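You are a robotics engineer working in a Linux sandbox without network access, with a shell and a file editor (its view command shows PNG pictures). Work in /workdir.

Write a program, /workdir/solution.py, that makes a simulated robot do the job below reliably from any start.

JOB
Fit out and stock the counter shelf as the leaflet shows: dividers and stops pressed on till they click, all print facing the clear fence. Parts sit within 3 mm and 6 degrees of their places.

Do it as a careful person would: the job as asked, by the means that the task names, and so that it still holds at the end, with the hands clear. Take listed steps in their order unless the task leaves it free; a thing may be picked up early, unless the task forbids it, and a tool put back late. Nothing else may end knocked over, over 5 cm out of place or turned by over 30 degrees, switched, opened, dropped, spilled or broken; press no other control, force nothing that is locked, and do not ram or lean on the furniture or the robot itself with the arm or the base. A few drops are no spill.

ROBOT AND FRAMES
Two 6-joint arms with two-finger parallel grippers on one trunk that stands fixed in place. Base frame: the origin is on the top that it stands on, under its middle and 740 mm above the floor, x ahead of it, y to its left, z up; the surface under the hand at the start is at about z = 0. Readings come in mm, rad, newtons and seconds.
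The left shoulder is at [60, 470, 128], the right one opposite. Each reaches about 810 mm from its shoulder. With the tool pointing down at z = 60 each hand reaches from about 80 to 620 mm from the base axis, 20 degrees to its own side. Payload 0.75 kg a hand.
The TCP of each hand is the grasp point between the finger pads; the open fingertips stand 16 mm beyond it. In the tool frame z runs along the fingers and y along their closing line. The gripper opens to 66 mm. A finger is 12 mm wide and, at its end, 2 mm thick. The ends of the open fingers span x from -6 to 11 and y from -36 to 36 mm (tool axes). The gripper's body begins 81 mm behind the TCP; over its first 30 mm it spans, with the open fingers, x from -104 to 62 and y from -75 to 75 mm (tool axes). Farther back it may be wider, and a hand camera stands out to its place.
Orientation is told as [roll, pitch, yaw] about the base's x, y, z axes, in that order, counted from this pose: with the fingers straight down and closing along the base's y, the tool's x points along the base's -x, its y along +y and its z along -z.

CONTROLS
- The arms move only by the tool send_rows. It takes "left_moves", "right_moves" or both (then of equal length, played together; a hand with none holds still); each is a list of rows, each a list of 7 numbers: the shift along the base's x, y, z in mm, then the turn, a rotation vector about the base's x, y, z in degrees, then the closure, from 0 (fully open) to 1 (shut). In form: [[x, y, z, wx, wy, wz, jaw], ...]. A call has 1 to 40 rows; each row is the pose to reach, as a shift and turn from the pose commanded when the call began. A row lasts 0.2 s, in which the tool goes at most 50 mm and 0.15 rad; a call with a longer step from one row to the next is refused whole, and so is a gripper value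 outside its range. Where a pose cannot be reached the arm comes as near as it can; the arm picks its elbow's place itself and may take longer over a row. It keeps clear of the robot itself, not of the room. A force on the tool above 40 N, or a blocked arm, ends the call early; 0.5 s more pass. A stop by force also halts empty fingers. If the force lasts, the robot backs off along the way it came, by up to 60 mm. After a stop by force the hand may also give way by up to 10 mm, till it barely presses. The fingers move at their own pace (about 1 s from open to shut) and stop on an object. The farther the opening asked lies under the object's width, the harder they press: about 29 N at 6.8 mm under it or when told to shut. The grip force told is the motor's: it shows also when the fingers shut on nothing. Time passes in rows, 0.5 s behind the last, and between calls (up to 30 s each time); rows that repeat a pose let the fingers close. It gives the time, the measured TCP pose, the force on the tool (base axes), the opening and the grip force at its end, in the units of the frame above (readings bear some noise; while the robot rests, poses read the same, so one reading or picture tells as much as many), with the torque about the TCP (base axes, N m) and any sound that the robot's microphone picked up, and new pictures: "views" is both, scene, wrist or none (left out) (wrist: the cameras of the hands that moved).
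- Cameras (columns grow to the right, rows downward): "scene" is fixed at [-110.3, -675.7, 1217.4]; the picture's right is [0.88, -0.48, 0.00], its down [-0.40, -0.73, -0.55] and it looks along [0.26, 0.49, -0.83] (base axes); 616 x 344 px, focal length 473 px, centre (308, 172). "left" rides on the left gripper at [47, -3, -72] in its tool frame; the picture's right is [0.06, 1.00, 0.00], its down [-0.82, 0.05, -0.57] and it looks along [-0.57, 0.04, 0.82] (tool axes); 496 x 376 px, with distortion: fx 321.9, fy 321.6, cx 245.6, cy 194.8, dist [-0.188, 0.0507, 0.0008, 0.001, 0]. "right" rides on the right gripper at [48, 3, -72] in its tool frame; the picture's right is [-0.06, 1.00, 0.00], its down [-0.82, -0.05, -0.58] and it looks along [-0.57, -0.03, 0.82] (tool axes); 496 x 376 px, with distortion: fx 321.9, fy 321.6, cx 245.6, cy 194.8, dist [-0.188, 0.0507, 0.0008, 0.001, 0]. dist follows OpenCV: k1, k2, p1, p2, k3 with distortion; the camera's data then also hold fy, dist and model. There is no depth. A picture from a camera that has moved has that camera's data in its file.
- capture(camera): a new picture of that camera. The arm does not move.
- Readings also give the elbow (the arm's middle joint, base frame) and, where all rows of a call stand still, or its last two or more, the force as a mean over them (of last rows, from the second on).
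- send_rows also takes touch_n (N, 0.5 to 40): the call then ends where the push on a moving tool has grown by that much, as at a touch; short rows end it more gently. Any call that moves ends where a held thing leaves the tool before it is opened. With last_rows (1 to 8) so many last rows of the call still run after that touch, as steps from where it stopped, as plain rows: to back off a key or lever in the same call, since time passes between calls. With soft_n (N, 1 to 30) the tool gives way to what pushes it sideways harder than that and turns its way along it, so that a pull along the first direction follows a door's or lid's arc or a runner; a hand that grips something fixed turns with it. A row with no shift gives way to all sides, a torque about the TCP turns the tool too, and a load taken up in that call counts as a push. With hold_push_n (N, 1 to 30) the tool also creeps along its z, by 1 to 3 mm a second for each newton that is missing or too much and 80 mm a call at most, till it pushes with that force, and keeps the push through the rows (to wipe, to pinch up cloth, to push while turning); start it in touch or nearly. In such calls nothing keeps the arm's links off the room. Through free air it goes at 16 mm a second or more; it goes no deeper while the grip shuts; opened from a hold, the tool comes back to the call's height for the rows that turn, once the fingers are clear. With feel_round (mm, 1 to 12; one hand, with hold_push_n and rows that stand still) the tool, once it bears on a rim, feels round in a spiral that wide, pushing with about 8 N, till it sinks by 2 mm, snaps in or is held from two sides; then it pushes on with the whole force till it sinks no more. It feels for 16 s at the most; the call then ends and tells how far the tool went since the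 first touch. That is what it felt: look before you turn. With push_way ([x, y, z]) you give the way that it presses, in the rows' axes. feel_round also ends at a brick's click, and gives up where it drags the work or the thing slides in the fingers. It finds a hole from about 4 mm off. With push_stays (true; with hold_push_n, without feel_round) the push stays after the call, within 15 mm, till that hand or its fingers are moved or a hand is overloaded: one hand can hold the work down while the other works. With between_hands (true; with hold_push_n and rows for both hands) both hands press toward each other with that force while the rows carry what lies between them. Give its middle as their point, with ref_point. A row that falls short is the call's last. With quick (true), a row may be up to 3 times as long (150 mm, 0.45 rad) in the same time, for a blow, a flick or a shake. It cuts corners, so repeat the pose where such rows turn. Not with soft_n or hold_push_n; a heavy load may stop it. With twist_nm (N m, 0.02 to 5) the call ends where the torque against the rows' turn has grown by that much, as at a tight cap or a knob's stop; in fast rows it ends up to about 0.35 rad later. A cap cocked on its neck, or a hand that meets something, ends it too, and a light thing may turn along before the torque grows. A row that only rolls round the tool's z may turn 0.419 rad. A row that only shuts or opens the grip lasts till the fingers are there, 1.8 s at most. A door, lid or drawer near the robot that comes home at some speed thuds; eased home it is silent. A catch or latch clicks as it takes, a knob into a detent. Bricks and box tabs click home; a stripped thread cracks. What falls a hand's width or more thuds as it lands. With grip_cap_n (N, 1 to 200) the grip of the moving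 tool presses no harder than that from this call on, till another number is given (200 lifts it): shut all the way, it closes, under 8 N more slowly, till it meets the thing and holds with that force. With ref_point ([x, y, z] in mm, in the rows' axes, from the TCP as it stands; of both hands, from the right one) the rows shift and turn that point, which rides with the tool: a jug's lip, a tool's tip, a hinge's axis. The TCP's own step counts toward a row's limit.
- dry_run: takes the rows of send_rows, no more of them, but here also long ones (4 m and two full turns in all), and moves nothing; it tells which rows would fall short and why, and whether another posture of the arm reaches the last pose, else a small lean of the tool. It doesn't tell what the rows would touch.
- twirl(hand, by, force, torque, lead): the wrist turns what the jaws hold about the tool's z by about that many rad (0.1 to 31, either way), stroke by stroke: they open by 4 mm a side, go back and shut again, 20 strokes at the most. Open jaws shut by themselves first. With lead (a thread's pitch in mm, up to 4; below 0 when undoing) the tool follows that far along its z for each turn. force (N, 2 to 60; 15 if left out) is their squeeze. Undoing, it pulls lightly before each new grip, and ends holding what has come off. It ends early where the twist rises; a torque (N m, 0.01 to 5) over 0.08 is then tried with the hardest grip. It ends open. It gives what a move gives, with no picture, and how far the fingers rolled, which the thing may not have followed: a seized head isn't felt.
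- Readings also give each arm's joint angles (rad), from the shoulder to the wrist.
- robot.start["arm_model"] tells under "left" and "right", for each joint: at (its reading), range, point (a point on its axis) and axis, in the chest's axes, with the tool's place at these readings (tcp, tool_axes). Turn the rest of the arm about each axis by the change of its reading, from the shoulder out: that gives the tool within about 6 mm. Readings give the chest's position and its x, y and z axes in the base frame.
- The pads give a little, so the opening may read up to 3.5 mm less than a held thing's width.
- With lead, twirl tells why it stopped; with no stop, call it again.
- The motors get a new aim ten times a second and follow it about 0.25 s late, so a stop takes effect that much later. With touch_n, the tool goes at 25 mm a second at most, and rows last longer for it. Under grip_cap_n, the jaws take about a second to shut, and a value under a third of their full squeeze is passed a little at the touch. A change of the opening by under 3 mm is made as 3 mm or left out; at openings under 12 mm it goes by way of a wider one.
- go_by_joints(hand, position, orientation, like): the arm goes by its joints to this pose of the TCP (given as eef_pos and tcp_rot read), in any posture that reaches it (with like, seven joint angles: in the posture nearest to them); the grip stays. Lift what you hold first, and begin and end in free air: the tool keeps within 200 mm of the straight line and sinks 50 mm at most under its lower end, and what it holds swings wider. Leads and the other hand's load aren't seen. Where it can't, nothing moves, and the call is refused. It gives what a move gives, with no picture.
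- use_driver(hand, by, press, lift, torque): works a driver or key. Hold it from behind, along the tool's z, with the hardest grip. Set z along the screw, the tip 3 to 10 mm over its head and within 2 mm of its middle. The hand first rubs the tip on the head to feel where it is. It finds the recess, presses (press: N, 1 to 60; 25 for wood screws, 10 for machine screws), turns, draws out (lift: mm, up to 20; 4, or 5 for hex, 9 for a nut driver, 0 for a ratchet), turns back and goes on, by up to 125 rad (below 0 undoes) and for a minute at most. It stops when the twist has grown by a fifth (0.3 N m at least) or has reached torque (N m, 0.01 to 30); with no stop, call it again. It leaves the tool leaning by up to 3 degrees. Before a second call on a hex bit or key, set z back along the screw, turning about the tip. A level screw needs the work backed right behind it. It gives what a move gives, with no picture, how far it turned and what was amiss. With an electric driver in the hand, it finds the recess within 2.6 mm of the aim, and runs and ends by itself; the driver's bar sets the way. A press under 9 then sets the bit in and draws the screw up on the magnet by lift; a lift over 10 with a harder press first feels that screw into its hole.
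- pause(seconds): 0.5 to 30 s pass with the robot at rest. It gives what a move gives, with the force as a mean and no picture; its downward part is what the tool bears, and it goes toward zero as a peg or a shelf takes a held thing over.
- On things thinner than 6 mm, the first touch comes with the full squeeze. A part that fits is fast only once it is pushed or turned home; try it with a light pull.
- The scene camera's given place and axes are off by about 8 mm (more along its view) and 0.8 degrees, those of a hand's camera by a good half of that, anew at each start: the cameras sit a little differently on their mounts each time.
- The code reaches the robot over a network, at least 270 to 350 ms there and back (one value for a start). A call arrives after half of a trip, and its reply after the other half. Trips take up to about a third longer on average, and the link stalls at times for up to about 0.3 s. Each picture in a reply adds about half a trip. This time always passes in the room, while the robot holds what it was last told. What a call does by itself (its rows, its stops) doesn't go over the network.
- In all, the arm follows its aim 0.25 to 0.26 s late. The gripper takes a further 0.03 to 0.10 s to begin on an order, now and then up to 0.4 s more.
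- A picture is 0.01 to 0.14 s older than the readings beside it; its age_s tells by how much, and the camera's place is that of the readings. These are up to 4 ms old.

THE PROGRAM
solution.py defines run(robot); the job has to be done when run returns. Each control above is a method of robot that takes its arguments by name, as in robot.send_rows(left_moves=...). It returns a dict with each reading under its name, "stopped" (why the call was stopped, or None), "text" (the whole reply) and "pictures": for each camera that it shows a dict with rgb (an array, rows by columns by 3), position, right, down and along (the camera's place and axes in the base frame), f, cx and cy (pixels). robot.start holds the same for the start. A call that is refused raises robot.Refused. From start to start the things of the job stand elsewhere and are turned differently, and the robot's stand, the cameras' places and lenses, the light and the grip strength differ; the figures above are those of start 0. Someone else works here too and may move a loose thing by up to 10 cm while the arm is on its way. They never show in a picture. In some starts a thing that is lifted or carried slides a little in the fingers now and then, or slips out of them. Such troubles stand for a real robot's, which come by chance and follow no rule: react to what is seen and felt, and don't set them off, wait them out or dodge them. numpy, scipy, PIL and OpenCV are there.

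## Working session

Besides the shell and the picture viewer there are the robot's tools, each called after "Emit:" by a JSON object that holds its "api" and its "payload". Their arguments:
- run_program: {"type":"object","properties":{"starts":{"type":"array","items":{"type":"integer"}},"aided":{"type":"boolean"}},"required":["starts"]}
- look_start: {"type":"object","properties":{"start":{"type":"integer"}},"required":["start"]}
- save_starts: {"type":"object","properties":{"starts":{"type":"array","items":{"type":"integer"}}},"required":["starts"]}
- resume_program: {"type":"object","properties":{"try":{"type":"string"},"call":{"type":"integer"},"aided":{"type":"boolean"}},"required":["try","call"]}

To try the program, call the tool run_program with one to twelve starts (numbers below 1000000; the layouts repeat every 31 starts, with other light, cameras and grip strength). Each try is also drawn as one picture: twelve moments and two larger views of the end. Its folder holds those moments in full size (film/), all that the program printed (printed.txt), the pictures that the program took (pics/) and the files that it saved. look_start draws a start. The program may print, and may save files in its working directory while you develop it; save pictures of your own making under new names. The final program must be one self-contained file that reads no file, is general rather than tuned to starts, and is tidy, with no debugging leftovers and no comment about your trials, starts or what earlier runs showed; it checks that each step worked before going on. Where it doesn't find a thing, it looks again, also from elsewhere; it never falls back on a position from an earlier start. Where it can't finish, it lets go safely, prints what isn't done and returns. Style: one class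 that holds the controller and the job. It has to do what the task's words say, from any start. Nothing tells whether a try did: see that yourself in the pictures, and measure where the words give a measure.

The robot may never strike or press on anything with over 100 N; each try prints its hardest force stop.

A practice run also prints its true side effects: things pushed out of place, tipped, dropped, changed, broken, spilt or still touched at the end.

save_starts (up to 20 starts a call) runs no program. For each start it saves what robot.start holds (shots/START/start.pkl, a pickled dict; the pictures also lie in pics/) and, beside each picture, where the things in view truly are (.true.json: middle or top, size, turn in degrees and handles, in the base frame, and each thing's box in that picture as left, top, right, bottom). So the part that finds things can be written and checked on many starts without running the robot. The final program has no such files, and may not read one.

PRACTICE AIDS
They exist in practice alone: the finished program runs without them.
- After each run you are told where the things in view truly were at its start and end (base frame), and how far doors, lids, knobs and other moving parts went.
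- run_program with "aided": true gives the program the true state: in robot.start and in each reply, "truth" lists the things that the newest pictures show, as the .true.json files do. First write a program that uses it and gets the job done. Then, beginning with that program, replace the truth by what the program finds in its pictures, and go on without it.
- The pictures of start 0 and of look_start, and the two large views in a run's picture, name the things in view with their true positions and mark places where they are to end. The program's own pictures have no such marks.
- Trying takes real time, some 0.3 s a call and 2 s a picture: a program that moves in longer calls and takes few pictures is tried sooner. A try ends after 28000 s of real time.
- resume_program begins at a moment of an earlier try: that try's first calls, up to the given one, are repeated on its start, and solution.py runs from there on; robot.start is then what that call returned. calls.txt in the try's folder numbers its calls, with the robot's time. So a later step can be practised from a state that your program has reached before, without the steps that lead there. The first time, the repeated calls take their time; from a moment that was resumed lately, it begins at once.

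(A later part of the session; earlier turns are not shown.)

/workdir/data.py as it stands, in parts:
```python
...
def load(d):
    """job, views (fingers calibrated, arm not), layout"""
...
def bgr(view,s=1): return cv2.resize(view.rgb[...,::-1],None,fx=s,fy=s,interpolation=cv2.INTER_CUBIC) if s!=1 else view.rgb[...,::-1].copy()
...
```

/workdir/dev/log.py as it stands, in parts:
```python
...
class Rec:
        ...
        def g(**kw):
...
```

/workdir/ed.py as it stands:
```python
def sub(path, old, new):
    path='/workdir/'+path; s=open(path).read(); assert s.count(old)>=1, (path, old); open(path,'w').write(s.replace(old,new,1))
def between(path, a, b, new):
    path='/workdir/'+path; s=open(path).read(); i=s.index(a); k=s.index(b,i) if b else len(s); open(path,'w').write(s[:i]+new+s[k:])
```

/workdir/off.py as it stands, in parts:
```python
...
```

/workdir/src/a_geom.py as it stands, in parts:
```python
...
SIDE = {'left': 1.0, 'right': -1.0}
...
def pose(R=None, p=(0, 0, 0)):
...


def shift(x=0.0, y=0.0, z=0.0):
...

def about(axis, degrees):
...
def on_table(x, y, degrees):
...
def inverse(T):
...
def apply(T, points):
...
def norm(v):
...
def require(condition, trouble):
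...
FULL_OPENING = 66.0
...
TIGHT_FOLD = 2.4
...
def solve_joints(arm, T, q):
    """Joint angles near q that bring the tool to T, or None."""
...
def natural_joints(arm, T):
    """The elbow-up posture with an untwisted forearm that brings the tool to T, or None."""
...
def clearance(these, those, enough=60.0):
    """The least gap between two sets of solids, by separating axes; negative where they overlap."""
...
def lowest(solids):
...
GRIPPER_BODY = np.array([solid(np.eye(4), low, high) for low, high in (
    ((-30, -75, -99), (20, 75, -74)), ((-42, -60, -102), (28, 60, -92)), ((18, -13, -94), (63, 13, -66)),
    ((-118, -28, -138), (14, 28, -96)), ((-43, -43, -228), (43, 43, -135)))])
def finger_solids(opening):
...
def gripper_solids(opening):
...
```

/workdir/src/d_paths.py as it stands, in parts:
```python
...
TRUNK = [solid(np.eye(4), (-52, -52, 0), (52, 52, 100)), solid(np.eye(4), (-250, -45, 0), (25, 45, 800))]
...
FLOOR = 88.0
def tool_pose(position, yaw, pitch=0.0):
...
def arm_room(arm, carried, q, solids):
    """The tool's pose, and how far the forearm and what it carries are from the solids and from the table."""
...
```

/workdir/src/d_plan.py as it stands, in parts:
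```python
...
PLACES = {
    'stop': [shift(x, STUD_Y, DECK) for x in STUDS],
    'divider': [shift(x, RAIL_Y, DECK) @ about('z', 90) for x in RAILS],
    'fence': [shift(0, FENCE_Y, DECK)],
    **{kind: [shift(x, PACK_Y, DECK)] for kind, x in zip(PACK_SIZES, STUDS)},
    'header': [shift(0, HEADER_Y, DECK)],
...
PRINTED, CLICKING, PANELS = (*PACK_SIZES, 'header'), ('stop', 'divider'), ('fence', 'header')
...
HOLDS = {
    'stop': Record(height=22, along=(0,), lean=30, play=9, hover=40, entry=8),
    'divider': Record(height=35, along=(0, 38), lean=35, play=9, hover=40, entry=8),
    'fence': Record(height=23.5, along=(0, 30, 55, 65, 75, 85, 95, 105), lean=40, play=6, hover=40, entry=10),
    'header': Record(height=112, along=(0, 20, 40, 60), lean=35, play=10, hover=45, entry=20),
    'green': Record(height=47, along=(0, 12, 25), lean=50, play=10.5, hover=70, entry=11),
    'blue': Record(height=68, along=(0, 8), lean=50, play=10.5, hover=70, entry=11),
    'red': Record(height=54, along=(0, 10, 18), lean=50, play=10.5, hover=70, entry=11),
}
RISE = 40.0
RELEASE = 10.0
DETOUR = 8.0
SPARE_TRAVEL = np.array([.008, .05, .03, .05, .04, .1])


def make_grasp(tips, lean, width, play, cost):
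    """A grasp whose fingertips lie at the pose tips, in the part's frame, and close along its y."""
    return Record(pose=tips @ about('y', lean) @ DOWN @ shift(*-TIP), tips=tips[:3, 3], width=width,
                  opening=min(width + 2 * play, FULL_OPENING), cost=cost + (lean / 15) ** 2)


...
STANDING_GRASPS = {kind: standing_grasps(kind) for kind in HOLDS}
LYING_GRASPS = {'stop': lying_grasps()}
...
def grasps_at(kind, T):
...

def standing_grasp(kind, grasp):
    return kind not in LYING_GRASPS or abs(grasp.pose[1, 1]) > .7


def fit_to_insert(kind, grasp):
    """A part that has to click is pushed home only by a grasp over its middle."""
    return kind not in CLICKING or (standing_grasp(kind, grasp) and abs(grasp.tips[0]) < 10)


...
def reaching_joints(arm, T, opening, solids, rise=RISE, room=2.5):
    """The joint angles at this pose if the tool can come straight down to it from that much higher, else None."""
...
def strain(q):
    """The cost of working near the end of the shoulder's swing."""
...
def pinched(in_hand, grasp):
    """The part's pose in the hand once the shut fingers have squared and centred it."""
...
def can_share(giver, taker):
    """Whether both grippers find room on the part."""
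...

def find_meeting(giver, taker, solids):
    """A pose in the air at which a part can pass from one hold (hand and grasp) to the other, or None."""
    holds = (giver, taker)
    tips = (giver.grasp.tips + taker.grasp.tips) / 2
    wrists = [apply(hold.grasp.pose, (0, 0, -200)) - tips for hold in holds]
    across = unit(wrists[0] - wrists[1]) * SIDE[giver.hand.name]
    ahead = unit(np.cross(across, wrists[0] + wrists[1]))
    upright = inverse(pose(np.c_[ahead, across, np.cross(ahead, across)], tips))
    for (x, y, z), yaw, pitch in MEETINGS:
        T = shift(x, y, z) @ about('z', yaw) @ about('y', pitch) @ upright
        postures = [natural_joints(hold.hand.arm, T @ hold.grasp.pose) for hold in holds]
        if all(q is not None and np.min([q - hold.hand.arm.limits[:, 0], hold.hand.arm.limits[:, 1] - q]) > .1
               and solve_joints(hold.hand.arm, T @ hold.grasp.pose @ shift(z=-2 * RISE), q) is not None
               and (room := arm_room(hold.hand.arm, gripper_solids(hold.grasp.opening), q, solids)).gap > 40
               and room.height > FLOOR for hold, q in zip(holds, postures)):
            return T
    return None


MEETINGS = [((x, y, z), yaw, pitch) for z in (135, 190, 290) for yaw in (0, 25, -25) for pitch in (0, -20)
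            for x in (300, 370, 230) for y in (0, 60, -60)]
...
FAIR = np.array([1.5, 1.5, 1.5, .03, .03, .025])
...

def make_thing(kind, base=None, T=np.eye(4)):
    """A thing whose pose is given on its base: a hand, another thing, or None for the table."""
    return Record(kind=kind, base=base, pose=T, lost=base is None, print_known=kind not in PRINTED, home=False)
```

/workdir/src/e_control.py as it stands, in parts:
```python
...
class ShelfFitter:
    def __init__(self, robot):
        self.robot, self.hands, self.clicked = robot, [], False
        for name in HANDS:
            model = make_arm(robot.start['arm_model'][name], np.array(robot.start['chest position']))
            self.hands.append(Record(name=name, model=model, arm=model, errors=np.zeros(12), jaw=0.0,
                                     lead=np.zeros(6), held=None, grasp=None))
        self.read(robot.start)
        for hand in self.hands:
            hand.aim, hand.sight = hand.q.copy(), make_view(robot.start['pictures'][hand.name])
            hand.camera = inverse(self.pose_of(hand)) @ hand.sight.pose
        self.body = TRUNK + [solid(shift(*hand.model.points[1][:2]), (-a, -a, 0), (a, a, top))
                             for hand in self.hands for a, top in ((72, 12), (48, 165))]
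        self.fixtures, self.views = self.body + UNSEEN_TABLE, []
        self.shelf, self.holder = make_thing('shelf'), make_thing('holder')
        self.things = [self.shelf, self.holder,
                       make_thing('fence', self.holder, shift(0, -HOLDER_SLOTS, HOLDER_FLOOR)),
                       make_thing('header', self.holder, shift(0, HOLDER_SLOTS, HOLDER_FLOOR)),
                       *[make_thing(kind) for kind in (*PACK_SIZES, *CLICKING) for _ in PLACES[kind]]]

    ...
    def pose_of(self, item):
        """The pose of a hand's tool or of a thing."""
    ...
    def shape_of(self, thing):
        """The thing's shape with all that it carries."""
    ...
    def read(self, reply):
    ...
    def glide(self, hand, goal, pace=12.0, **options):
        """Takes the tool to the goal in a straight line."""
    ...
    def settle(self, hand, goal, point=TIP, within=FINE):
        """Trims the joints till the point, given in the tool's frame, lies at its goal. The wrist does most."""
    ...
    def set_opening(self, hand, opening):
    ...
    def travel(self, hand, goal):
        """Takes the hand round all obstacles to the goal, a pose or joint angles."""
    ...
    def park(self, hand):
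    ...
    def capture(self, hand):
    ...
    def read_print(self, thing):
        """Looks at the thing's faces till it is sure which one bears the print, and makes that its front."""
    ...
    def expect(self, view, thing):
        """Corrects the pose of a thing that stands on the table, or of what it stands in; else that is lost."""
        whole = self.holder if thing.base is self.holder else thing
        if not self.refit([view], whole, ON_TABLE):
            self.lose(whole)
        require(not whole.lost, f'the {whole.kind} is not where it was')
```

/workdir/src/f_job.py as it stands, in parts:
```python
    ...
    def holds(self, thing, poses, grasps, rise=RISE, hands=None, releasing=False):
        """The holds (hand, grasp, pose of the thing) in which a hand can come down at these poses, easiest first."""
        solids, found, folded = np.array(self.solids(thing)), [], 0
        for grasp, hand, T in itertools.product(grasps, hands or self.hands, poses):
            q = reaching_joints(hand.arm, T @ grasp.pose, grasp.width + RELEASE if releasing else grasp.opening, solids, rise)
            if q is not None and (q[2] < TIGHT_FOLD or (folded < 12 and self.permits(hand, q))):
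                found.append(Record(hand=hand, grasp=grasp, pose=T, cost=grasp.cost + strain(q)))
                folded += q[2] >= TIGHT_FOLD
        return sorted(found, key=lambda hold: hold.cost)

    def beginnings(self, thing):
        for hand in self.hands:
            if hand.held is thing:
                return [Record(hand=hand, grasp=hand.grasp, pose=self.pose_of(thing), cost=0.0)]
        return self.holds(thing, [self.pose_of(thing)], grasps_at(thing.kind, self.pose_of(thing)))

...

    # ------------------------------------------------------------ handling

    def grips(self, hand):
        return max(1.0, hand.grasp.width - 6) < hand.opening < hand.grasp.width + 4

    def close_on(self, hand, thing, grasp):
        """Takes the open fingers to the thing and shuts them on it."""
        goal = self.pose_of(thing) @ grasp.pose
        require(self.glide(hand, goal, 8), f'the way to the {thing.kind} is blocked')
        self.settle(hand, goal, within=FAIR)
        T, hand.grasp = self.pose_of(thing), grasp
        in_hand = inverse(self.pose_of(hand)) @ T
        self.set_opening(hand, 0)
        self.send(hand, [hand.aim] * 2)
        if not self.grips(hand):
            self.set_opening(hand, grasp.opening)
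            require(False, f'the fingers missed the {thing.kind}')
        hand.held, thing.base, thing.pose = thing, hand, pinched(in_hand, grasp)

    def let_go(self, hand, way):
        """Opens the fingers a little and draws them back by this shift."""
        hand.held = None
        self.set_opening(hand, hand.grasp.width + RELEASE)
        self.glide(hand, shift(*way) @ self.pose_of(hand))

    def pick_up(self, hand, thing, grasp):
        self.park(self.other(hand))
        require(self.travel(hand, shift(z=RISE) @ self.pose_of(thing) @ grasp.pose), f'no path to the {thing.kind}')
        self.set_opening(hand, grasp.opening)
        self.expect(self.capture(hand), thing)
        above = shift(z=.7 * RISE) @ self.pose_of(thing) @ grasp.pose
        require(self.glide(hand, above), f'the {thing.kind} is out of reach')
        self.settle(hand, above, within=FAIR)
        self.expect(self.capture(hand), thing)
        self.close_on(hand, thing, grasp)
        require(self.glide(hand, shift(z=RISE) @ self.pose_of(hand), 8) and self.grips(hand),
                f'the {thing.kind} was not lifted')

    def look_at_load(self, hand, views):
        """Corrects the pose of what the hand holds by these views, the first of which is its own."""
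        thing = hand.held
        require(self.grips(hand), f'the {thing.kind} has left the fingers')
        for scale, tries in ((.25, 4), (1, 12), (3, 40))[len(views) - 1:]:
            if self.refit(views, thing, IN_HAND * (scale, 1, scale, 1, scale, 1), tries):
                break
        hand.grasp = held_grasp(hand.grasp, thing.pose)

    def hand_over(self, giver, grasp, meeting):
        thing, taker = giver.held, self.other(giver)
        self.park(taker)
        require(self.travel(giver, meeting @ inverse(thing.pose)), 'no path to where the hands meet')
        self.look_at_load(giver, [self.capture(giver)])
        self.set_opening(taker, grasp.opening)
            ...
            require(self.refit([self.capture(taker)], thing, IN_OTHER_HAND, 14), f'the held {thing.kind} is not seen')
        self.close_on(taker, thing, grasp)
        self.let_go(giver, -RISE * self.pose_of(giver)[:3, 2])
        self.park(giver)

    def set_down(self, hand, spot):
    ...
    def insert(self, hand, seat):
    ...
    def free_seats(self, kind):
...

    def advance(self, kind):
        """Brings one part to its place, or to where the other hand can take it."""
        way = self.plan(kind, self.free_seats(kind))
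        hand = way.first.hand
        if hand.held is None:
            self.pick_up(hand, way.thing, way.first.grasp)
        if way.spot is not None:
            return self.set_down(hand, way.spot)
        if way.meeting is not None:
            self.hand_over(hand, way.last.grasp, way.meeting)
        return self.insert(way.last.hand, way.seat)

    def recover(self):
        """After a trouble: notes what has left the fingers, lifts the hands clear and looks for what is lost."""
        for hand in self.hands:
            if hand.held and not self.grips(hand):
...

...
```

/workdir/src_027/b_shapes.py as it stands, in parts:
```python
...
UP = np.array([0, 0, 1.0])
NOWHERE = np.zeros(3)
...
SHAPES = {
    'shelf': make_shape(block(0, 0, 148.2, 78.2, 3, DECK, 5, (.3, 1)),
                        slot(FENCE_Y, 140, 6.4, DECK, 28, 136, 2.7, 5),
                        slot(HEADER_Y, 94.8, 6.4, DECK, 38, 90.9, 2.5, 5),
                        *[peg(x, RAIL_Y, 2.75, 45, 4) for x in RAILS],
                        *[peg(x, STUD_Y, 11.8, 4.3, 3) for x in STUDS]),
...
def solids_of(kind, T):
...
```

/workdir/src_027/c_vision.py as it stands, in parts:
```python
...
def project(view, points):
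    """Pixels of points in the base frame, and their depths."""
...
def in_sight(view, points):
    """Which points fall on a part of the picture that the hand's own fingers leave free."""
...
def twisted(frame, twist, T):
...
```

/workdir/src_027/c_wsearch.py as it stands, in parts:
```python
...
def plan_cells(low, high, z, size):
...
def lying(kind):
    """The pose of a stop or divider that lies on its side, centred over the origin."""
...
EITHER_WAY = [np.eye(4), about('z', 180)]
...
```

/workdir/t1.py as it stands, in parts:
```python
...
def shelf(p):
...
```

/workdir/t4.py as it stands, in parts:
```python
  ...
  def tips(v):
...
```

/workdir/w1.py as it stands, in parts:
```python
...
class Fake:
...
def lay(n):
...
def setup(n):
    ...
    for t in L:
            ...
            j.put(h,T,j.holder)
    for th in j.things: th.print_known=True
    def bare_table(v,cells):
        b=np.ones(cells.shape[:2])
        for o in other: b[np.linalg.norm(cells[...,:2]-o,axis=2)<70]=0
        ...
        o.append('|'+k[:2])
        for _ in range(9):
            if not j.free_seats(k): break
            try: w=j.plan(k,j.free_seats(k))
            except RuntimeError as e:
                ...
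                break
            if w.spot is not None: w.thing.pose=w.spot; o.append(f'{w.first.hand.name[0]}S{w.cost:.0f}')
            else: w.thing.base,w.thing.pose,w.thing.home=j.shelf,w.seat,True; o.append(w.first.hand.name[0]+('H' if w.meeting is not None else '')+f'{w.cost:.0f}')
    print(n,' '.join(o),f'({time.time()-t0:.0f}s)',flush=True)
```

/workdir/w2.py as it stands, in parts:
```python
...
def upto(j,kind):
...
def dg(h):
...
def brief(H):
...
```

```bash
cd /workdir && cat > w3.py <<'E'
exec(open('w2.py').read().split("\nif __name__=='__main__':\n  for a")[0])
j=setup(12); th=[t for t in j.things if t.kind=='stop' and abs(t.pose[0,3]-495)<25][0]
print([(t['name'],t['centre'],t['yaw']) for t in lay(12) if 'leaf' in t['name'] or 'holder' in t['name']])
h=j.hands[0]
for name,so in [('fix',j.fixtures)]+[(t.kind,solids_of(t.kind,j.pose_of(t))) for t in j.things if t is not th]:
    n=sum(reaching_joints(h.arm,th.pose@g.pose,g.opening,np.array(so)) is not None for g in LYING_GRASPS['stop'])
    if n<40: print(name,n,clearance(solids_of('stop',th.pose),so))
E
python3 w3.py
```

```text
[('panel holder', [474.0, -154.0, 13.0], -90.0)]
holder 39 30.414668990740893
fence 32 56.31590767756975
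blue 0 24.584714856079444
```

View /workdir/shots/12/pics/000_scene.png

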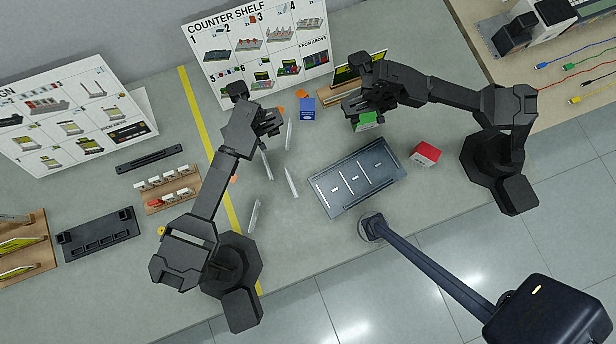

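```bash
cd /workdir && python3 - <<'E'
from ed import *
sub('src/d_plan.py',"along=(0, 38), lean=35","along=(0, 38), lean=45")
sub('src/d_plan.py',"along=(0, 12, 25), lean=50","along=(0, 12, 25), lean=60")
sub('src/d_plan.py',"along=(0, 8), lean=50","along=(0, 8), lean=60")
sub('src/d_plan.py',"along=(0, 10, 18), lean=50","along=(0, 10, 18), lean=60")
sub('src/d_plan.py',"DETOUR = 8.0\n","DETOUR = 8.0\nHARD = 24.0\nSHELF_LEEWAY = 40.0\n")
sub('src/d_plan.py',"cost=cost + (lean / 15) ** 2)","cost=cost + (lean / 15) ** 2, square=True)")
sub('src/d_plan.py','''def standing_grasp(kind, grasp):''','''def skewed_grasps(kind, T):
    """Grasps that are turned about the upright against the part's faces: good enough to move it."""
    grasps = []
    for grasp, skew in itertools.product(grasps_at(kind, T), (10, -10, 20, -20, 30, -30)):
        skewed = twisted(shift(*grasp.tips), np.r_[NOWHERE, T[2, :3] * np.radians(skew)], grasp.pose)
        opening = min(grasp.opening + abs(skew), FULL_OPENING)
        if clearance(skewed @ gripper_solids(opening), SHAPES[kind].solids) > 2:
            grasps.append(Record(**{**vars(grasp), 'pose': skewed, 'opening': opening, 'square': False,
                                    'cost': grasp.cost + (skew / 7) ** 2}))
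    return sorted(grasps, key=lambda grasp: grasp.cost)


def standing_grasp(kind, grasp):''')
sub('src/d_plan.py',"    return kind not in CLICKING or (standing_grasp(kind, grasp) and abs(grasp.tips[0]) < 10)","    return grasp.square and (kind not in CLICKING or (standing_grasp(kind, grasp) and abs(grasp.tips[0]) < 10))")
between('src/d_plan.py',"def find_meeting(","    holds = (giver, taker)",'''def find_meeting(kind, giver, taker, solids):
    """A pose in the air at which a part can pass from one hold (hand and grasp) to the other, or None."""
''')
sub('src/d_plan.py',"""        postures = [natural""","""        if lowest(solids_of(kind, T)) < FLOOR + 12 or clearance(solids_of(kind, T), solids) < 40:
            continue
        postures = [natural""")
sub('src/d_plan.py',"for z in (135, 190, 290)","for z in (140, 190, 240, 290)")
sub('src/d_plan.py','''def make_thing(''','''def make_way(thing, cost=np.inf, first=None, last=None, meeting=None, spot=None):
    """How a thing is moved: from the first hold, perhaps through a meeting of the hands, to the last hold or a spot."""
    return Record(thing=thing, cost=cost, first=first, last=last, meeting=meeting, spot=spot)


def cheapest(options):
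    return min(options, key=lambda option: option.cost, default=make_way(None))


def make_thing(''')
between('src/f_job.py','    def beginnings(','    # ------------------------------------------------------------ handling','''    def beginnings(self, thing, grasps=grasps_at):
        T = self.pose_of(thing)
        held = [Record(hand=hand, grasp=hand.grasp, pose=T, cost=0.0) for hand in self.hands if hand.held is thing]
        return held or self.holds(thing, [T], grasps(thing.kind, T))

    def endings(self, thing, seat):
        kind, rise = thing.kind, HOLDS[thing.kind].hover
        goals = [self.shelf.pose @ seat @ way for way in EITHER_WAY[:2 - (kind in PRINTED)]]
        found = [hold for hand in self.hands if hand.held is thing and fit_to_insert(kind, hand.grasp)
                 for hold in self.holds(thing, goals, [hand.grasp], rise, [hand], True)]
        grasps = [grasp for grasp in STANDING_GRASPS[kind] if fit_to_insert(kind, grasp)]
        return sorted(found + self.holds(thing, goals, grasps, rise, None, True), key=lambda hold: hold.cost)

    def bare_spots(self, thing, upright, gap):
        """Poses on the bare table at which the thing can rest with this gap to all others."""
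        cells = plan_cells((60, -540), (560, 330), 0, 6)
        bare = np.pad(bare_table(self.views, cells)[1:-1, 1:-1] > .55, 1).astype(np.uint8)
        room = 6 * cv2.distanceTransform(cv2.morphologyEx(bare, cv2.MORPH_CLOSE, np.ones((3, 3))), cv2.DIST_L2, 3)
        spots = cells[::5, ::5][room[::5, ::5] > 12 + .6 * norm(SHAPES[thing.kind].high[:2])]
        solids = np.array(self.solids() if gap > 50 else self.solids(thing))
        for spot in sorted(spots, key=lambda spot: norm(spot[:2] - (280, 0))):
            for degrees in range(0, 360, 30):
                T = on_table(*spot[:2], degrees) @ (np.eye(4) if upright else lying(thing.kind))
                if clearance(solids_of(thing.kind, T), solids, gap + 1) > gap:
                    yield T

    def relay(self, thing, firsts, takers, cost, gap=18):
        """The way to a spot on the table where one of the takers (holds), if any are named, can take the thing up."""
        solids = np.array(self.solids(thing))

        def serves(hold, T, room):
            q = reaching_joints(hold.hand.arm, T @ hold.grasp.pose, hold.grasp.opening, solids, room=room)
            return q is not None and q[2] < TIGHT_FOLD and not strain(q)

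        if firsts and thing.kind not in PANELS:
            for T in itertools.islice(self.bare_spots(thing, standing_grasp(thing.kind, firsts[0].grasp), gap), 900):
                if not takers or any(serves(taker, T, 8) for taker in takers[:8]):
                    for first in firsts[:8]:
                        if serves(first, T, 6):
                            return make_way(thing, cost + first.cost, first, spot=T)
        return make_way(thing)

    def passing(self, thing, firsts, lasts, limit):
        """The cheapest way from one hand to the other that costs less than the limit."""
        pairs = [(first, last) for first, last in itertools.product(firsts, lasts)
                 if first.hand is not last.hand and DETOUR + first.cost + last.cost < limit]
        pairs.sort(key=lambda pair: pair[0].cost + pair[1].cost)
        for first, last in itertools.islice((pair for pair in pairs[:40000] if can_share(*pair)), 30):
            meeting = find_meeting(thing.kind, first, last, np.array(self.solids(thing)))
            if meeting is not None:
                return make_way(thing, DETOUR + first.cost + last.cost, first, last, meeting)
        return make_way(thing)

    def best_way(self, thing, firsts, lasts):
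        """The cheapest way from a first hold to a last: direct, by a spot on the table, or from hand to hand."""
        way = cheapest(make_way(thing, first.cost + last.cost, first, last)
                       for first, last in itertools.product(firsts, lasts)
                       if first.hand is last.hand and first.grasp is last.grasp)
        if firsts and standing_grasp(thing.kind, firsts[0].grasp) and DETOUR + firsts[0].cost + lasts[0].cost < way.cost:
            way = cheapest([way, self.relay(thing, firsts, lasts, DETOUR + lasts[0].cost)])
        return cheapest([way, self.passing(thing, [first for first in firsts if first.grasp.square], lasts, way.cost)])

    def detours(self, thing, firsts, lasts):
        """Ways that only prepare the next step: for the other hand to take the thing, or to make room round it."""
        T = self.pose_of(thing)
        takers = [Record(hand=hand, grasp=grasp, cost=grasp.cost) for hand in self.hands
                  for grasp in STANDING_GRASPS[thing.kind]]
        if firsts:
            other = self.other(firsts[0].hand)
            grasps = (STANDING_GRASPS if standing_grasp(thing.kind, firsts[0].grasp) else LYING_GRASPS)[thing.kind]
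            yield self.relay(thing, firsts, [Record(hand=other, grasp=grasp) for grasp in grasps], HARD + lasts[0].cost)
            way = self.passing(thing, firsts[:20], takers, np.inf)
            yield make_way(thing, way.cost + HARD + lasts[0].cost, way.first, way.last, way.meeting)
        if any(hand.held for hand in self.hands):
            return
        for blocker in self.things:
            if blocker is not thing and blocker.kind in PLACES and blocker.base is None and not blocker.lost:
                if norm(blocker.pose[:2, 3] - T[:2, 3]) < 240:
                    blocker.lost = True
                    cost = self.best_way(thing, self.beginnings(thing), lasts).cost
                    blocker.lost = False
                    if cost < HARD:
                        yield self.relay(blocker, self.beginnings(blocker), [], 1.5 * DETOUR + cost, 75)
        if not firsts:
            yield self.relay(thing, self.beginnings(thing, skewed_grasps), lasts, HARD)

    def plan(self, kind):
        """The best next move for a part of this kind, beginning with the seat that is hardest to reach."""
        things = [thing for thing in self.things if thing.kind == kind and not thing.lost and not thing.home]
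        things = [hand.held for hand in self.hands if hand.held] or [t for t in things if t.base is self.shelf] or things
        require(things, f'a {kind} was not found')
        require(not self.shelf.lost, 'the shelf was not found')
        if not things[0].print_known:
            self.read_print(things[0])
        choices = sorted((self.endings(things[0], seat) for seat in self.free_seats(kind)), key=len)
        if cheapest(choices[0]).cost > DETOUR and (way := self.shelf_shift(things[0], cheapest(choices[0]).cost)):
            return way
        lasts = next((lasts for lasts in choices if lasts), None)
        require(lasts, f'no hand reaches the place of the {kind}')
        way, starts = make_way(None), sorted(((thing, self.beginnings(thing)) for thing in things), key=lambda s: -len(s[1]))
        for thing, firsts in starts:
            if way.cost > DETOUR + lasts[0].cost:
                way = cheapest([way, self.best_way(thing, firsts, lasts)])
        if way.cost > HARD + lasts[0].cost:
            way = cheapest([way, *self.detours(*starts[0], lasts)])
        require(way.first, f'there is no way to bring the {kind} to its place')
        return way

    def shelf_shift(self, thing, cost):
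        """The way to slide the shelf, held by a fitted stop, to where the thing's seats cost less; or None."""
        if self.shelf_slid or any(hand.held for hand in self.hands):
            return None
        here, solids, options = self.shelf.pose, self.solids(self.shelf), []
        for degrees in (0, 25, -25, 50, -50, 90, -90, 135, -135, 180):
            self.shelf.pose = shift(*apply(about('z', degrees), (SHELF_LEEWAY, 0, 0))) @ here
            if clearance(self.shape_of(self.shelf).solids.__rmatmul__(self.shelf.pose), solids) > 8:
                worst = max(cheapest(self.endings(thing, seat)).cost for seat in self.free_seats(thing.kind))
                options.append(make_way(self.shelf, worst + .01 * abs(degrees), spot=self.shelf.pose))
        self.shelf.pose, way = here, cheapest(options)
        for stop in sorted(self.things, key=lambda thing: abs(thing.pose[0, 3])):
            if stop.kind == 'stop' and stop.home and way.cost + DETOUR / 2 < cost:
                for hold in self.beginnings(stop):
                    if reaching_joints(hold.hand.arm, way.spot @ stop.pose @ hold.grasp.pose, hold.grasp.opening,
                                       np.array(solids)) is not None:
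                        return make_way(stop, way.cost, hold, spot=way.spot)
        return None

''')
sub('src/f_job.py',"self.shape_of(self.shelf).solids.__rmatmul__(self.shelf.pose)","self.shelf.pose @ self.shape_of(self.shelf).solids")
sub('src/f_job.py',"hand.opening < hand.grasp.width + 4","hand.opening < hand.grasp.width + (4 if hand.grasp.square else 14)")
sub('src/f_job.py',"hand, pinched(in_hand, grasp)\n","hand, pinched(in_hand, grasp) if grasp.square else in_hand\n")
sub('src/f_job.py',"        self.set_opening(hand, hand.grasp.width + RELEASE)\n","        self.set_opening(hand, hand.grasp.width + RELEASE if hand.grasp.square else hand.grasp.opening)\n")
between('src/f_job.py','    def pick_up(','    def look_at_load(','''    def take_hold(self, hand, thing, grasp):
        self.park(self.other(hand))
        require(self.travel(hand, shift(z=RISE) @ self.pose_of(thing) @ grasp.pose), f'no path to the {thing.kind}')
        self.set_opening(hand, grasp.opening)
        self.expect(self.capture(hand), thing)
        above = shift(z=.7 * RISE) @ self.pose_of(thing) @ grasp.pose
        require(self.glide(hand, above), f'the {thing.kind} is out of reach')
        self.settle(hand, above, within=FAIR)
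        self.expect(self.capture(hand), thing)
        return self.close_on(hand, thing, grasp)

    def pick_up(self, hand, thing, grasp):
        self.carry(hand, thing, self.take_hold(hand, thing, grasp))
        require(self.glide(hand, shift(z=RISE) @ self.pose_of(hand), 8) and self.grips(hand),
                f'the {thing.kind} was not lifted')

    def slide_shelf(self, hand, stop, grasp, spot):
        """Slides the shelf over the table by one of its stops."""
        way, self.shelf_slid = (spot - self.shelf.pose)[:3, 3], True
        self.take_hold(hand, stop, grasp)
        start = self.pose_of(hand)
        self.glide(hand, shift(*way) @ start, 4)
        self.shelf.pose = shift(*(self.pose_of(hand) - start)[:2, 3]) @ self.shelf.pose
        self.let_go(hand, UP * RISE)
        self.expect(self.capture(hand), self.shelf)

''')
sub('src/f_job.py','''        """Takes the open fingers to the thing and shuts them on it."""''','''        """Takes the open fingers to the thing, shuts them on it and tells its pose in the hand."""''')
sub('src/f_job.py',"        hand.held, thing.base, thing.pose = thing, hand, pinched(in_hand, grasp) if grasp.square else in_hand\n",'''        return pinched(in_hand, grasp) if grasp.square else in_hand

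    def carry(self, hand, thing, in_hand):
        hand.held, thing.base, thing.pose = thing, hand, in_hand
''')
sub('src/f_job.py',"        self.close_on(taker, thing, grasp)\n","        self.carry(taker, thing, self.close_on(taker, thing, grasp))\n")
between('src/f_job.py','    def advance(','    def recover(','''    def advance(self, kind):
        """Brings one part to its place, or a step nearer to that."""
        way = self.plan(kind)
        hand, thing = way.first.hand, way.thing
        if thing.home:
            return self.slide_shelf(hand, thing, way.first.grasp, way.spot)
        if hand.held is None:
            self.pick_up(hand, thing, way.first.grasp)
        if way.spot is not None:
            return self.set_down(hand, way.spot)
        if way.meeting is not None:
            self.hand_over(hand, way.last.grasp, way.meeting)
        return way.last.seat is None or self.insert(way.last.hand, way.last.seat)

''')
sub('src/f_job.py',"Record(hand=hand, grasp=grasp, cost=grasp.cost) for hand","Record(hand=hand, grasp=grasp, cost=grasp.cost, seat=None) for hand")
sub('src/f_job.py',"found.append(Record(hand=hand, grasp=grasp, pose=T, cost=grasp.cost + strain(q)))","found.append(Record(hand=hand, grasp=grasp, seat=inverse(self.shelf.pose) @ T, cost=grasp.cost + strain(q)))")
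sub('src/f_job.py',"Record(hand=hand, grasp=hand.grasp, pose=T, cost=0.0)","Record(hand=hand, grasp=hand.grasp, cost=0.0)")
sub('src/f_job.py',"The holds (hand, grasp, pose of the thing) in","The holds (hand, grasp, pose on the shelf) in")
sub('src/e_control.py',"self.robot, self.hands, self.clicked = robot, [], False","self.robot, self.hands, self.clicked, self.shelf_slid = robot, [], False, False")
sub('src/e_control.py',"whole = self.holder if thing.base is self.holder else thing","whole = thing.base if thing.base is self.holder or thing.home else thing")
sub('w1.py',"j.plan(k,j.free_seats(k))","j.plan(k)")
between('w1.py',"            if w.spot is not None","    print(n,",'''            n1=w.first.hand.name[0]
            for h in j.hands: h.held=None
            if w.thing.home: j.shelf.pose=w.spot; j.shelf_slid=True; o.append(f'{n1}SLIDE{w.cost:.0f}')
            elif w.spot is not None: w.thing.pose=w.spot; w.thing.base=None; o.append(f'{n1}S{w.cost:.0f}'+('' if w.thing.kind==k else w.thing.kind)+('' if w.first.grasp.square else 'skew'))
            elif w.last.seat is None: h=w.last.hand; h.grasp=w.last.grasp; j.carry(h,w.thing,inverse(h.grasp.pose)); o.append(f'{n1}PASS{w.cost:.0f}')
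            else: w.thing.base,w.thing.pose,w.thing.home=j.shelf,w.last.seat,True; o.append(n1+('H' if w.meeting is not None else '')+f'{w.cost:.0f}')
''')
sub('w1.py',"range(9)","range(12)")
sub('w1.py',"    for th in j.things: th.print_known=True\n","    for th in j.things: th.print_known=True\n    for h in j.hands: h.q=natural_joints(h.arm,tool_pose((330,SIDE[h.name]*520,330),0))\n")
E
(python3 w1.py $(seq 0 2 30) > o0.txt 2>&1 &  python3 w1.py $(seq 1 2 30) > o1.txt 2>&1; wait); sort -n o0.txt o1.txt
```

```text
0 |st lH8 lH8 lH10 |di l0 lS8 r0 lS8 r0 l0 |fe r11 |gr rS18 r0 |bl r0 |re r0 |he r0 (25s)
<string>:1485: RuntimeWarning: overflow encountered in multiply
<string>:1485: RuntimeWarning: overflow encountered in multiply
1 |st lH8 lH8 lH9 |di lS9 r0 l0 l0 l0 |fe lH15 |gr r7 |bl r0 |re rS8 l1 |he r0 (35s)
2 |st lH8 rS26 lH10 rS24 lH8 |di rSLIDE3 r0 r6 r0 lS8 r0 |fe lH15 |gr r0 |bl r0 |re r0 |he r0 (28s)
3 |st rH8 lH8 lH8 |di l0 lS8 r0 l0 l0 |fe r11 |gr r0 |bl r0 |re r1 |he r19 (21s)
4 |st lH8 lH8 lH10 |di lS8 r0 l0 l0 l0 |fe r11 |gr r0 |bl r1 |re r0 |he r0 (22s)
5 |st lH8 lH8 lH11 |di r0 r0 lS8 r0 l4 |fe r11 |gr r0 |bl r0 |re r0 |he r0 (19s)
6 |st lH8 lH8 lH8 |di lS8 r0 l0 l0 l0 |fe r11 |gr r1 |bl r0 |re r0 |he r0 (27s)
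7 |st lH8 lH8 rH8 |di lS8 r0 lS8 r0 l4 l0 |fe r11 |gr r0 |bl r0 |re r0 |he r0 (29s)
8 |st lH8 rH9 lH9 |di lS8 r0 l1 lS8 r0 l0 |fe lH15 |gr rS38skew l0 |bl r0 |re r0 |he r0 (30s)
9 |st lH8 lH8 rH9 |di l0 lS8 r0 lS8 r0 l0 |fe l15 |gr r0 |bl r7 |re !!a red was not found |he r0 (21s)
10 |st lH8 lH8 lH8 |di r1 l1 lS8 r0 l0 |fe !!there is no way to bring the fence to its place |gr r0 |bl r0 |re r0 |he r1 (25s)
11 |st lH8 lH8 lH8 |di l0 lH20 l0 l2 |fe r11 |gr r7 |bl l0 |re r3 |he r0 (29s)
12 |st lH19 lH10 lS21blue lH9 |di l0 lS8 r0 l1 l1 |fe r11 |gr r0 |bl l0 |re r4 |he rPASS53 lPASS45 rPASS52 lPASS45 rPASS52 lPASS45 rPASS52 lPASS45 rPASS52 lPASS45 rPASS52 lPASS45 (25s)
13 |st lH8 lH8 lH8 |di l6 l6 l0 l0 |fe r11 |gr r1 |bl r0 |re r0 |he rH15 (17s)
14 |st lH8 lH8 lH12 |di lS10 r4 l0 l0 l0 |fe rH14 |gr r0 |bl rS13 r0 |re r1 |he rH16 (41s)
15 |st lH11 lH8 lH13 |di l2 l0 l0 l0 |fe lH15 |gr r0 |bl r0 |re rS10 r4 |he rH15 (23s)
16 |st lH8 lH8 lH9 |di l0 lH20 l0 l0 |fe rH15 |gr r2 |bl r0 |re r0 |he r0 (26s)
17 |st lH8 lH8 lH8 |di lS8 r0 lS8 r0 l0 l0 |fe rH15 |gr r0 |bl lS13 r1 |re r0 |he r0 (28s)
18 |st lH8 lH8 lH8 |di lH20 l0 l0 l0 |fe r11 |gr r0 |bl r0 |re r0 |he r0 (39s)
19 |st lH8 lH8 !!a stop was not found |di l6 l4 l0 l0 |fe !!there is no way to bring the fence to its place |gr r0 |bl r0 |re r0 |he rH15 (24s)
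20 |st lH8 lH8 !!a stop was not found |di rSLIDE8 l14 lS8 r0 l1 l4 |fe r11 |gr r0 |bl r0 |re r0 |he r0 (24s)
21 |st lH8 lH8 lH8 |di lH20 l0 l0 l0 |fe rH14 |gr r5 |bl r0 |re r1 |he r0 (29s)
22 |st lH8 rH10 lH10 |di lS8 r0 lS8 r0 l0 l0 |fe r11 |gr rS10 l4 |bl r0 |re r2 |he r0 (19s)
23 |st lH10 lH8 lH8 |di l0 l0 l0 l0 |fe rH18 |gr rS8 l0 |bl rS12 l0 |re r0 |he r2 (21s)
24 |st lH8 lH8 rH8 |di lS8 r0 l0 lS8 r0 l0 |fe r11 |gr !!there is no way to bring the green to its place |bl r0 |re r0 |he r0 (26s)
25 |st lH8 lH8 rH8 |di lS8 r0 lS8 r0 l4 l0 |fe l15 |gr r8 |bl r0 |re r0 |he r0 (24s)
26 |st rH8 lH8 lH8 |di l0 lS8 r0 l8 l0 |fe r11 |gr r4 |bl r0 |re r0 |he r0 (17s)
27 |st lH8 lH12 rH11 |di lS8 r0 lS8 r0 l4 l0 |fe r11 |gr r0 |bl r0 |re r0 |he r0 (26s)
28 |st lH8 lH8 lH8 |di lSLIDE4 l8 l6 l0 l0 |fe r16 |gr r0 |bl l4 |re r0 |he r3 (25s)
29 |st lH8 lH8 lH8 |di lH20 l0 l0 l0 |fe r11 |gr rS25 l1 |bl r0 |re r3 |he r7 (38s)
30 |st lH10 lH8 lH9 |di lS11 r4 l0 l0 l0 |fe rS27green rH15 |gr rS8 l0 |bl rS8 l0 |re rS9 l2 |he r0 (29s)
```

```bash
cd /workdir && python3 - <<'E'
from ed import *
between('src/f_job.py','    def plan(','    # ------------------------------------------------------------ handling','''    def next_of(self, kind):
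        """The parts of this kind that come next: one in a hand, else any that sit badly, else all loose ones."""
        loose = [thing for thing in self.things if thing.kind == kind and not thing.lost and not thing.home]
        held = [hand.held for hand in self.hands if hand.held]
        return held or [thing for thing in loose if thing.base is self.shelf] or loose

    def plan(self, kind):
        """The best next move for a part of this kind, beginning with the seat that is hardest to reach."""
        things = self.next_of(kind)
        require(things, f'a {kind} was not found')
        require(not self.shelf.lost, 'the shelf was not found')
        if way := self.shelf_shift():
            return way
        kind = things[0].kind
        if not things[0].print_known:
            self.read_print(things[0])
        choices = [lasts for seat in self.free_seats(kind) if (lasts := self.endings(things[0], seat))]
        require(choices, f'no hand reaches the place of the {kind}')
        lasts = min(choices, key=lambda lasts: (lasts[0].cost > DETOUR, len(lasts)))
        way, starts = make_way(None), sorted(((thing, self.beginnings(thing)) for thing in things), key=lambda s: -len(s[1]))
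        for thing, firsts in starts:
            if way.cost > DETOUR + lasts[0].cost:
                way = cheapest([way, self.best_way(thing, firsts, lasts)])
        if way.cost > HARD + lasts[0].cost:
            way = cheapest([way, *self.detours(*starts[0], lasts)])
        require(way.first, f'there is no way to bring the {kind} to its place')
        return way

    def seats_cost(self, shelf):
        """How hard the hardest of the free seats is to reach with the shelf at this pose."""
        solids = np.array([*self.fixtures, *shelf @ self.shape_of(self.shelf).solids])

        def cost_of(kind, seat):
            cost = 2 * HARD
            for grasp, hand in itertools.product(STANDING_GRASPS[kind], self.hands):
                if grasp.cost < cost and fit_to_insert(kind, grasp):
                    q = reaching_joints(hand.arm, shelf @ seat @ grasp.pose, grasp.width + RELEASE, solids, HOLDS[kind].hover)
                    cost = cost if q is None else min(cost, grasp.cost + strain(q))
            return cost

        return max(cost_of(kind, seat) for kind in PLACES for seat in self.free_seats(kind))

    def shelf_shift(self):
        """The way to slide the shelf a little, held by a fitted stop, if that brings its seats into better reach."""
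        stops = sorted((thing for thing in self.things if thing.kind == 'stop' and thing.home), key=lambda s: abs(s.pose[0, 3]))
        if self.shelf_slid or not stops or not self.free_seats('fence') or any(hand.held for hand in self.hands):
            return None
        cost, solids = self.seats_cost(self.shelf.pose), np.array(self.solids(self.shelf))
        spots = [shift(*apply(about('z', degrees), (SHELF_LEEWAY, 0, 0))) @ self.shelf.pose
                 for degrees in (0, 25, -25, 50, -50, 90, -90, 135, -135, 180) if cost > DETOUR]
        way = cheapest(make_way(None, self.seats_cost(spot), spot=spot) for spot in spots
                       if clearance(spot @ self.shape_of(self.shelf).solids, solids) > 8)
        for stop in stops if way.cost < min(cost - DETOUR / 2, 1.5 * DETOUR if self.free_seats('stop') else cost) else ():
            for hold in self.beginnings(stop):
                if reaching_joints(hold.hand.arm, way.spot @ stop.pose @ hold.grasp.pose, 20, solids) is not None:
                    return make_way(stop, way.cost, hold, spot=way.spot)
        return None

''')
E
python3 w1.py 2 12 20 28 3; cat > w3.py <<'E'
exec(open('w2.py').read().split("\nif __name__=='__main__':\n  for a")[0])
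j=setup(24); upto(j,'green'); th=[t for t in j.things if t.kind=='green'][0]; h=j.hands[1]
G=skewed_grasps('green',th.pose); print(len(G))
def q0(g): w=apply(th.pose@g.pose,(0,0,-200)); return np.arctan2(w[1]+470,w[0]-60)
for g in sorted(G,key=q0)[:10]:
    q=natural_joints(h.arm,th.pose@g.pose); print(round(q0(g),3),g.tips,round(g.cost),None if q is None else q.round(2).tolist(),reaching_joints(h.arm,th.pose@g.pose,g.opening,np.array(j.solids(th))) is not None)
E
python3 w3.py
```

```text
2 |st lH8 rSLIDE3 rS24 lH8 rS24 lH8 |di r0 r6 r0 lS8 r0 |fe lH15 |gr r0 |bl r0 |re r0 |he r0 (23s)
12 |st lH19 lSLIDE6 lH9 lS21blue lH9 |di lS8 r0 l0 l0 l0 |fe r11 |gr r0 |bl l0 |re r5 |he rPASS47 lPASS39 rPASS46 lPASS39 rPASS46 lPASS39 rPASS46 lPASS39 rPASS46 lPASS39 rPASS46 lPASS39 (26s)
20 |st lH8 rSLIDE7 lH8 !!a stop was not found |di l14 lS8 r0 l1 l4 |fe r11 |gr r0 |bl r0 |re r0 |he r0 (17s)
28 |st lH8 rSLIDE4 lH8 lH8 |di l8 l6 l0 l0 |fe r16 |gr r0 |bl l4 |re r0 |he r3 (18s)
3 |st rH8 lH8 lH8 |di l0 lS8 r0 l0 l0 |fe r11 |gr r0 |bl r0 |re r1 |he r19 (21s)
736
1.29 [-25.   0.  47.] 37 [1.29, 0.67, 1.51, 0.64, 1.81, 0.59] False
1.295 [-25.   0.  47.] 37 [1.3, 0.65, 1.53, 0.64, 1.81, -2.54] False
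1.304 [-25.   0.  47.] 35 [1.3, 0.62, 1.55, 0.6, 1.74, 0.6] False
1.31 [-25.   0.  47.] 35 [1.31, 0.6, 1.56, 0.6, 1.75, -2.53] False
1.321 [-25.   0.  47.] 32 [1.32, 0.57, 1.58, 0.56, 1.68, 0.62] False
1.328 [-25.   0.  47.] 32 [1.33, 0.55, 1.6, 0.57, 1.68, -2.52] False
1.34 [-25.   0.  47.] 30 None False
1.343 [-25.   0.  47.] 27 None False
1.347 [-25.   0.  47.] 27 None False
1.348 [-25.   0.  47.] 30 None False<string>:1485: RuntimeWarning: overflow encountered in multiply
```

```bash
cd /workdir && cat > w3.py <<'E'
exec(open('w2.py').read().split("\nif __name__=='__main__':\n  for a")[0])
j=setup(24); upto(j,'green'); th=[t for t in j.things if t.kind=='green'][0]; h=j.hands[1]
G=skewed_grasps('green',th.pose); so=np.array(j.solids(th))
def q0(g): w=apply(th.pose@g.pose,(0,0,-200)); return np.arctan2(w[1]+470,w[0]-60)
for g in sorted(G,key=q0)[:6]:
    T=th.pose@g.pose; q=natural_joints(h.arm,T); b=arm_room(h.arm,GRIPPER_BODY,q,so); print(round(b.gap),round(b.height),[round(clearance(T@GRIPPER_BODY,[s])) for s in TRUNK],clearance(T@finger_solids(66),so),solve_joints(h.arm,shift(z=40)@T,q) is not None, clearance(g.pose@gripper_solids(66),SHAPES['green'].solids))
j=setup(12); upto(j,'header'); j.shelf.pose=shift(40)@j.shelf.pose; th=j.things[3]
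F=j.beginnings(th); L=j.endings(th,PLACES['header'][0]); print(brief(F),'\n',brief(L)); print([dg(l) for l in L])
K=[Record(hand=j.hands[0],grasp=g,cost=g.cost) for g in STANDING_GRASPS['header']]
ok=[(k,l) for k in K for l in L if l.hand is not k.hand and can_share(k,l)]; print(len(ok),[(dg(k),dg(l),find_meeting('header',k,l,np.array(j.solids(th))) is not None) for k,l in ok[:6]])
E
python3 w3.py
```

```text
-20 -3 [2, 27] -23.903437425036323 True 3.51442841485013
2 36 [2, 19] -23.90343742503632 True 3.514428414850123
-20 11 [2, 22] -24.643649498715256 True 3.51442841485013
2 45 [2, 14] -24.64364949871529 True 3.51442841485013
-14 25 [2, 17] -24.643649498715263 True 3.514428414850123
2 54 [2, 8] -24.64364949871529 True 3.51442841485013
 left:0  right:111 r(x0,l0,+,c0) r(x0,l-0,-,c0) r(x0,l-5,+,c0) r(x0,l-5,-,c0) x-60..60 
  left:0  right:52 r(x-20,l20,-,c3) r(x-40,l15,-,c3) r(x-20,l25,+,c3) r(x-20,l25,-,c3) x-60..40
['r(x-20,l20,-,c3)', 'r(x-40,l15,-,c3)', 'r(x-20,l25,+,c3)', 'r(x-20,l25,-,c3)', 'r(x-40,l20,+,c4)', 'r(x-40,l20,-,c4)', 'r(x0,l25,-,c4)', 'r(x0,l30,+,c4)', 'r(x0,l30,-,c4)', 'r(x-40,l15,+,c4)', 'r(x-20,l20,+,c4)', 'r(x-20,l30,+,c4)', 'r(x-20,l30,-,c4)', 'r(x-60,l10,-,c4)', 'r(x-40,l25,+,c5)', 'r(x-40,l25,-,c5)', 'r(x-60,l15,+,c5)', 'r(x-60,l15,-,c5)', 'r(x0,l35,+,c5)', 'r(x0,l35,-,c5)', 'r(x-60,l10,+,c6)', 'r(x-60,l20,+,c6)', 'r(x-40,l30,+,c6)', 'r(x-40,l30,-,c6)', 'r(x-60,l20,-,c6)', 'r(x0,l25,+,c6)', 'r(x-20,l35,+,c6)', 'r(x20,l35,-,c6)', 'r(x-20,l35,-,c6)', 'r(x20,l35,+,c6)', 'r(x20,l30,-,c6)', 'r(x-60,l25,+,c7)', 'r(x-60,l25,-,c7)', 'r(x-40,l35,+,c7)', 'r(x-40,l35,-,c7)', 'r(x-60,l30,+,c8)', 'r(x-60,l30,-,c8)', 'r(x-40,l10,-,c8)', 'r(x-20,l15,-,c8)', 'r(x20,l30,+,c9)', 'r(x-60,l5,-,c9)', 'r(x-60,l35,+,c9)', 'r(x-60,l35,-,c9)', 'r(x0,l20,-,c10)', 'r(x40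,l35,-,c11)', 'r(x-40,l10,+,c12)', 'r(x-20,l15,+,c13)', 'r(x20,l25,-,c13)', 'r(x-60,l5,+,c13)', 'r(x40,l35,+,c14)', 'r(x0,l20,+,c14)', 'r(x40,l30,-,c18)']
771 [('l(x20,l-5,+,c1)', 'r(x-60,l35,-,c9)', True), ('l(x20,l-10,+,c1)', 'r(x-60,l30,-,c8)', True), ('l(x20,l-10,+,c1)', 'r(x-60,l35,+,c9)', True), ('l(x20,l-10,+,c1)', 'r(x-60,l35,-,c9)', True), ('l(x0,l-15,+,c1)', 'r(x-60,l35,+,c9)', True), ('l(x0,l-15,+,c1)', 'r(x-60,l35,-,c9)', True)]
```

```bash
cd /workdir && cat > w4.py <<'E'
exec(open('off.py').read())
V=[Record(**v) for v in pickle.load(open('runs/027_start0/views.pkl','rb'))+pickle.load(open('runs/027_start3/views.pkl','rb'))]
P=np.array([[0,0,0],[0,0,70.],[50,0,0]])
S=[v for v in V if in_sight(v,P).all()]; S.sort(key=lambda v:v.pose[2,2]*-1); print(len(S))
ims=[]
for v in S[:2]+S[-2:]:
    im=bgr(v,2)
    for r,z,col in ((50,0,(0,255,255)),(30,40,(0,0,255)),(30,100,(0,255,0))):
        t=np.linspace(0,6.28,50)
        for p in project(v,np.c_[r*np.cos(t),r*np.sin(t),0*t+z])[0]: cv2.circle(im,tuple(np.round(p*2).astype(int).tolist()),1,col,-1)
    c=project(v,P[1])[0]*2; x,y=np.clip(c-200,0,(592,352)).astype(int); ims.append(im[y:y+400,x:x+400])
cv2.imwrite('v/m.png',np.hstack(ims))
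E
python3 w4.py
```

```text
16
```

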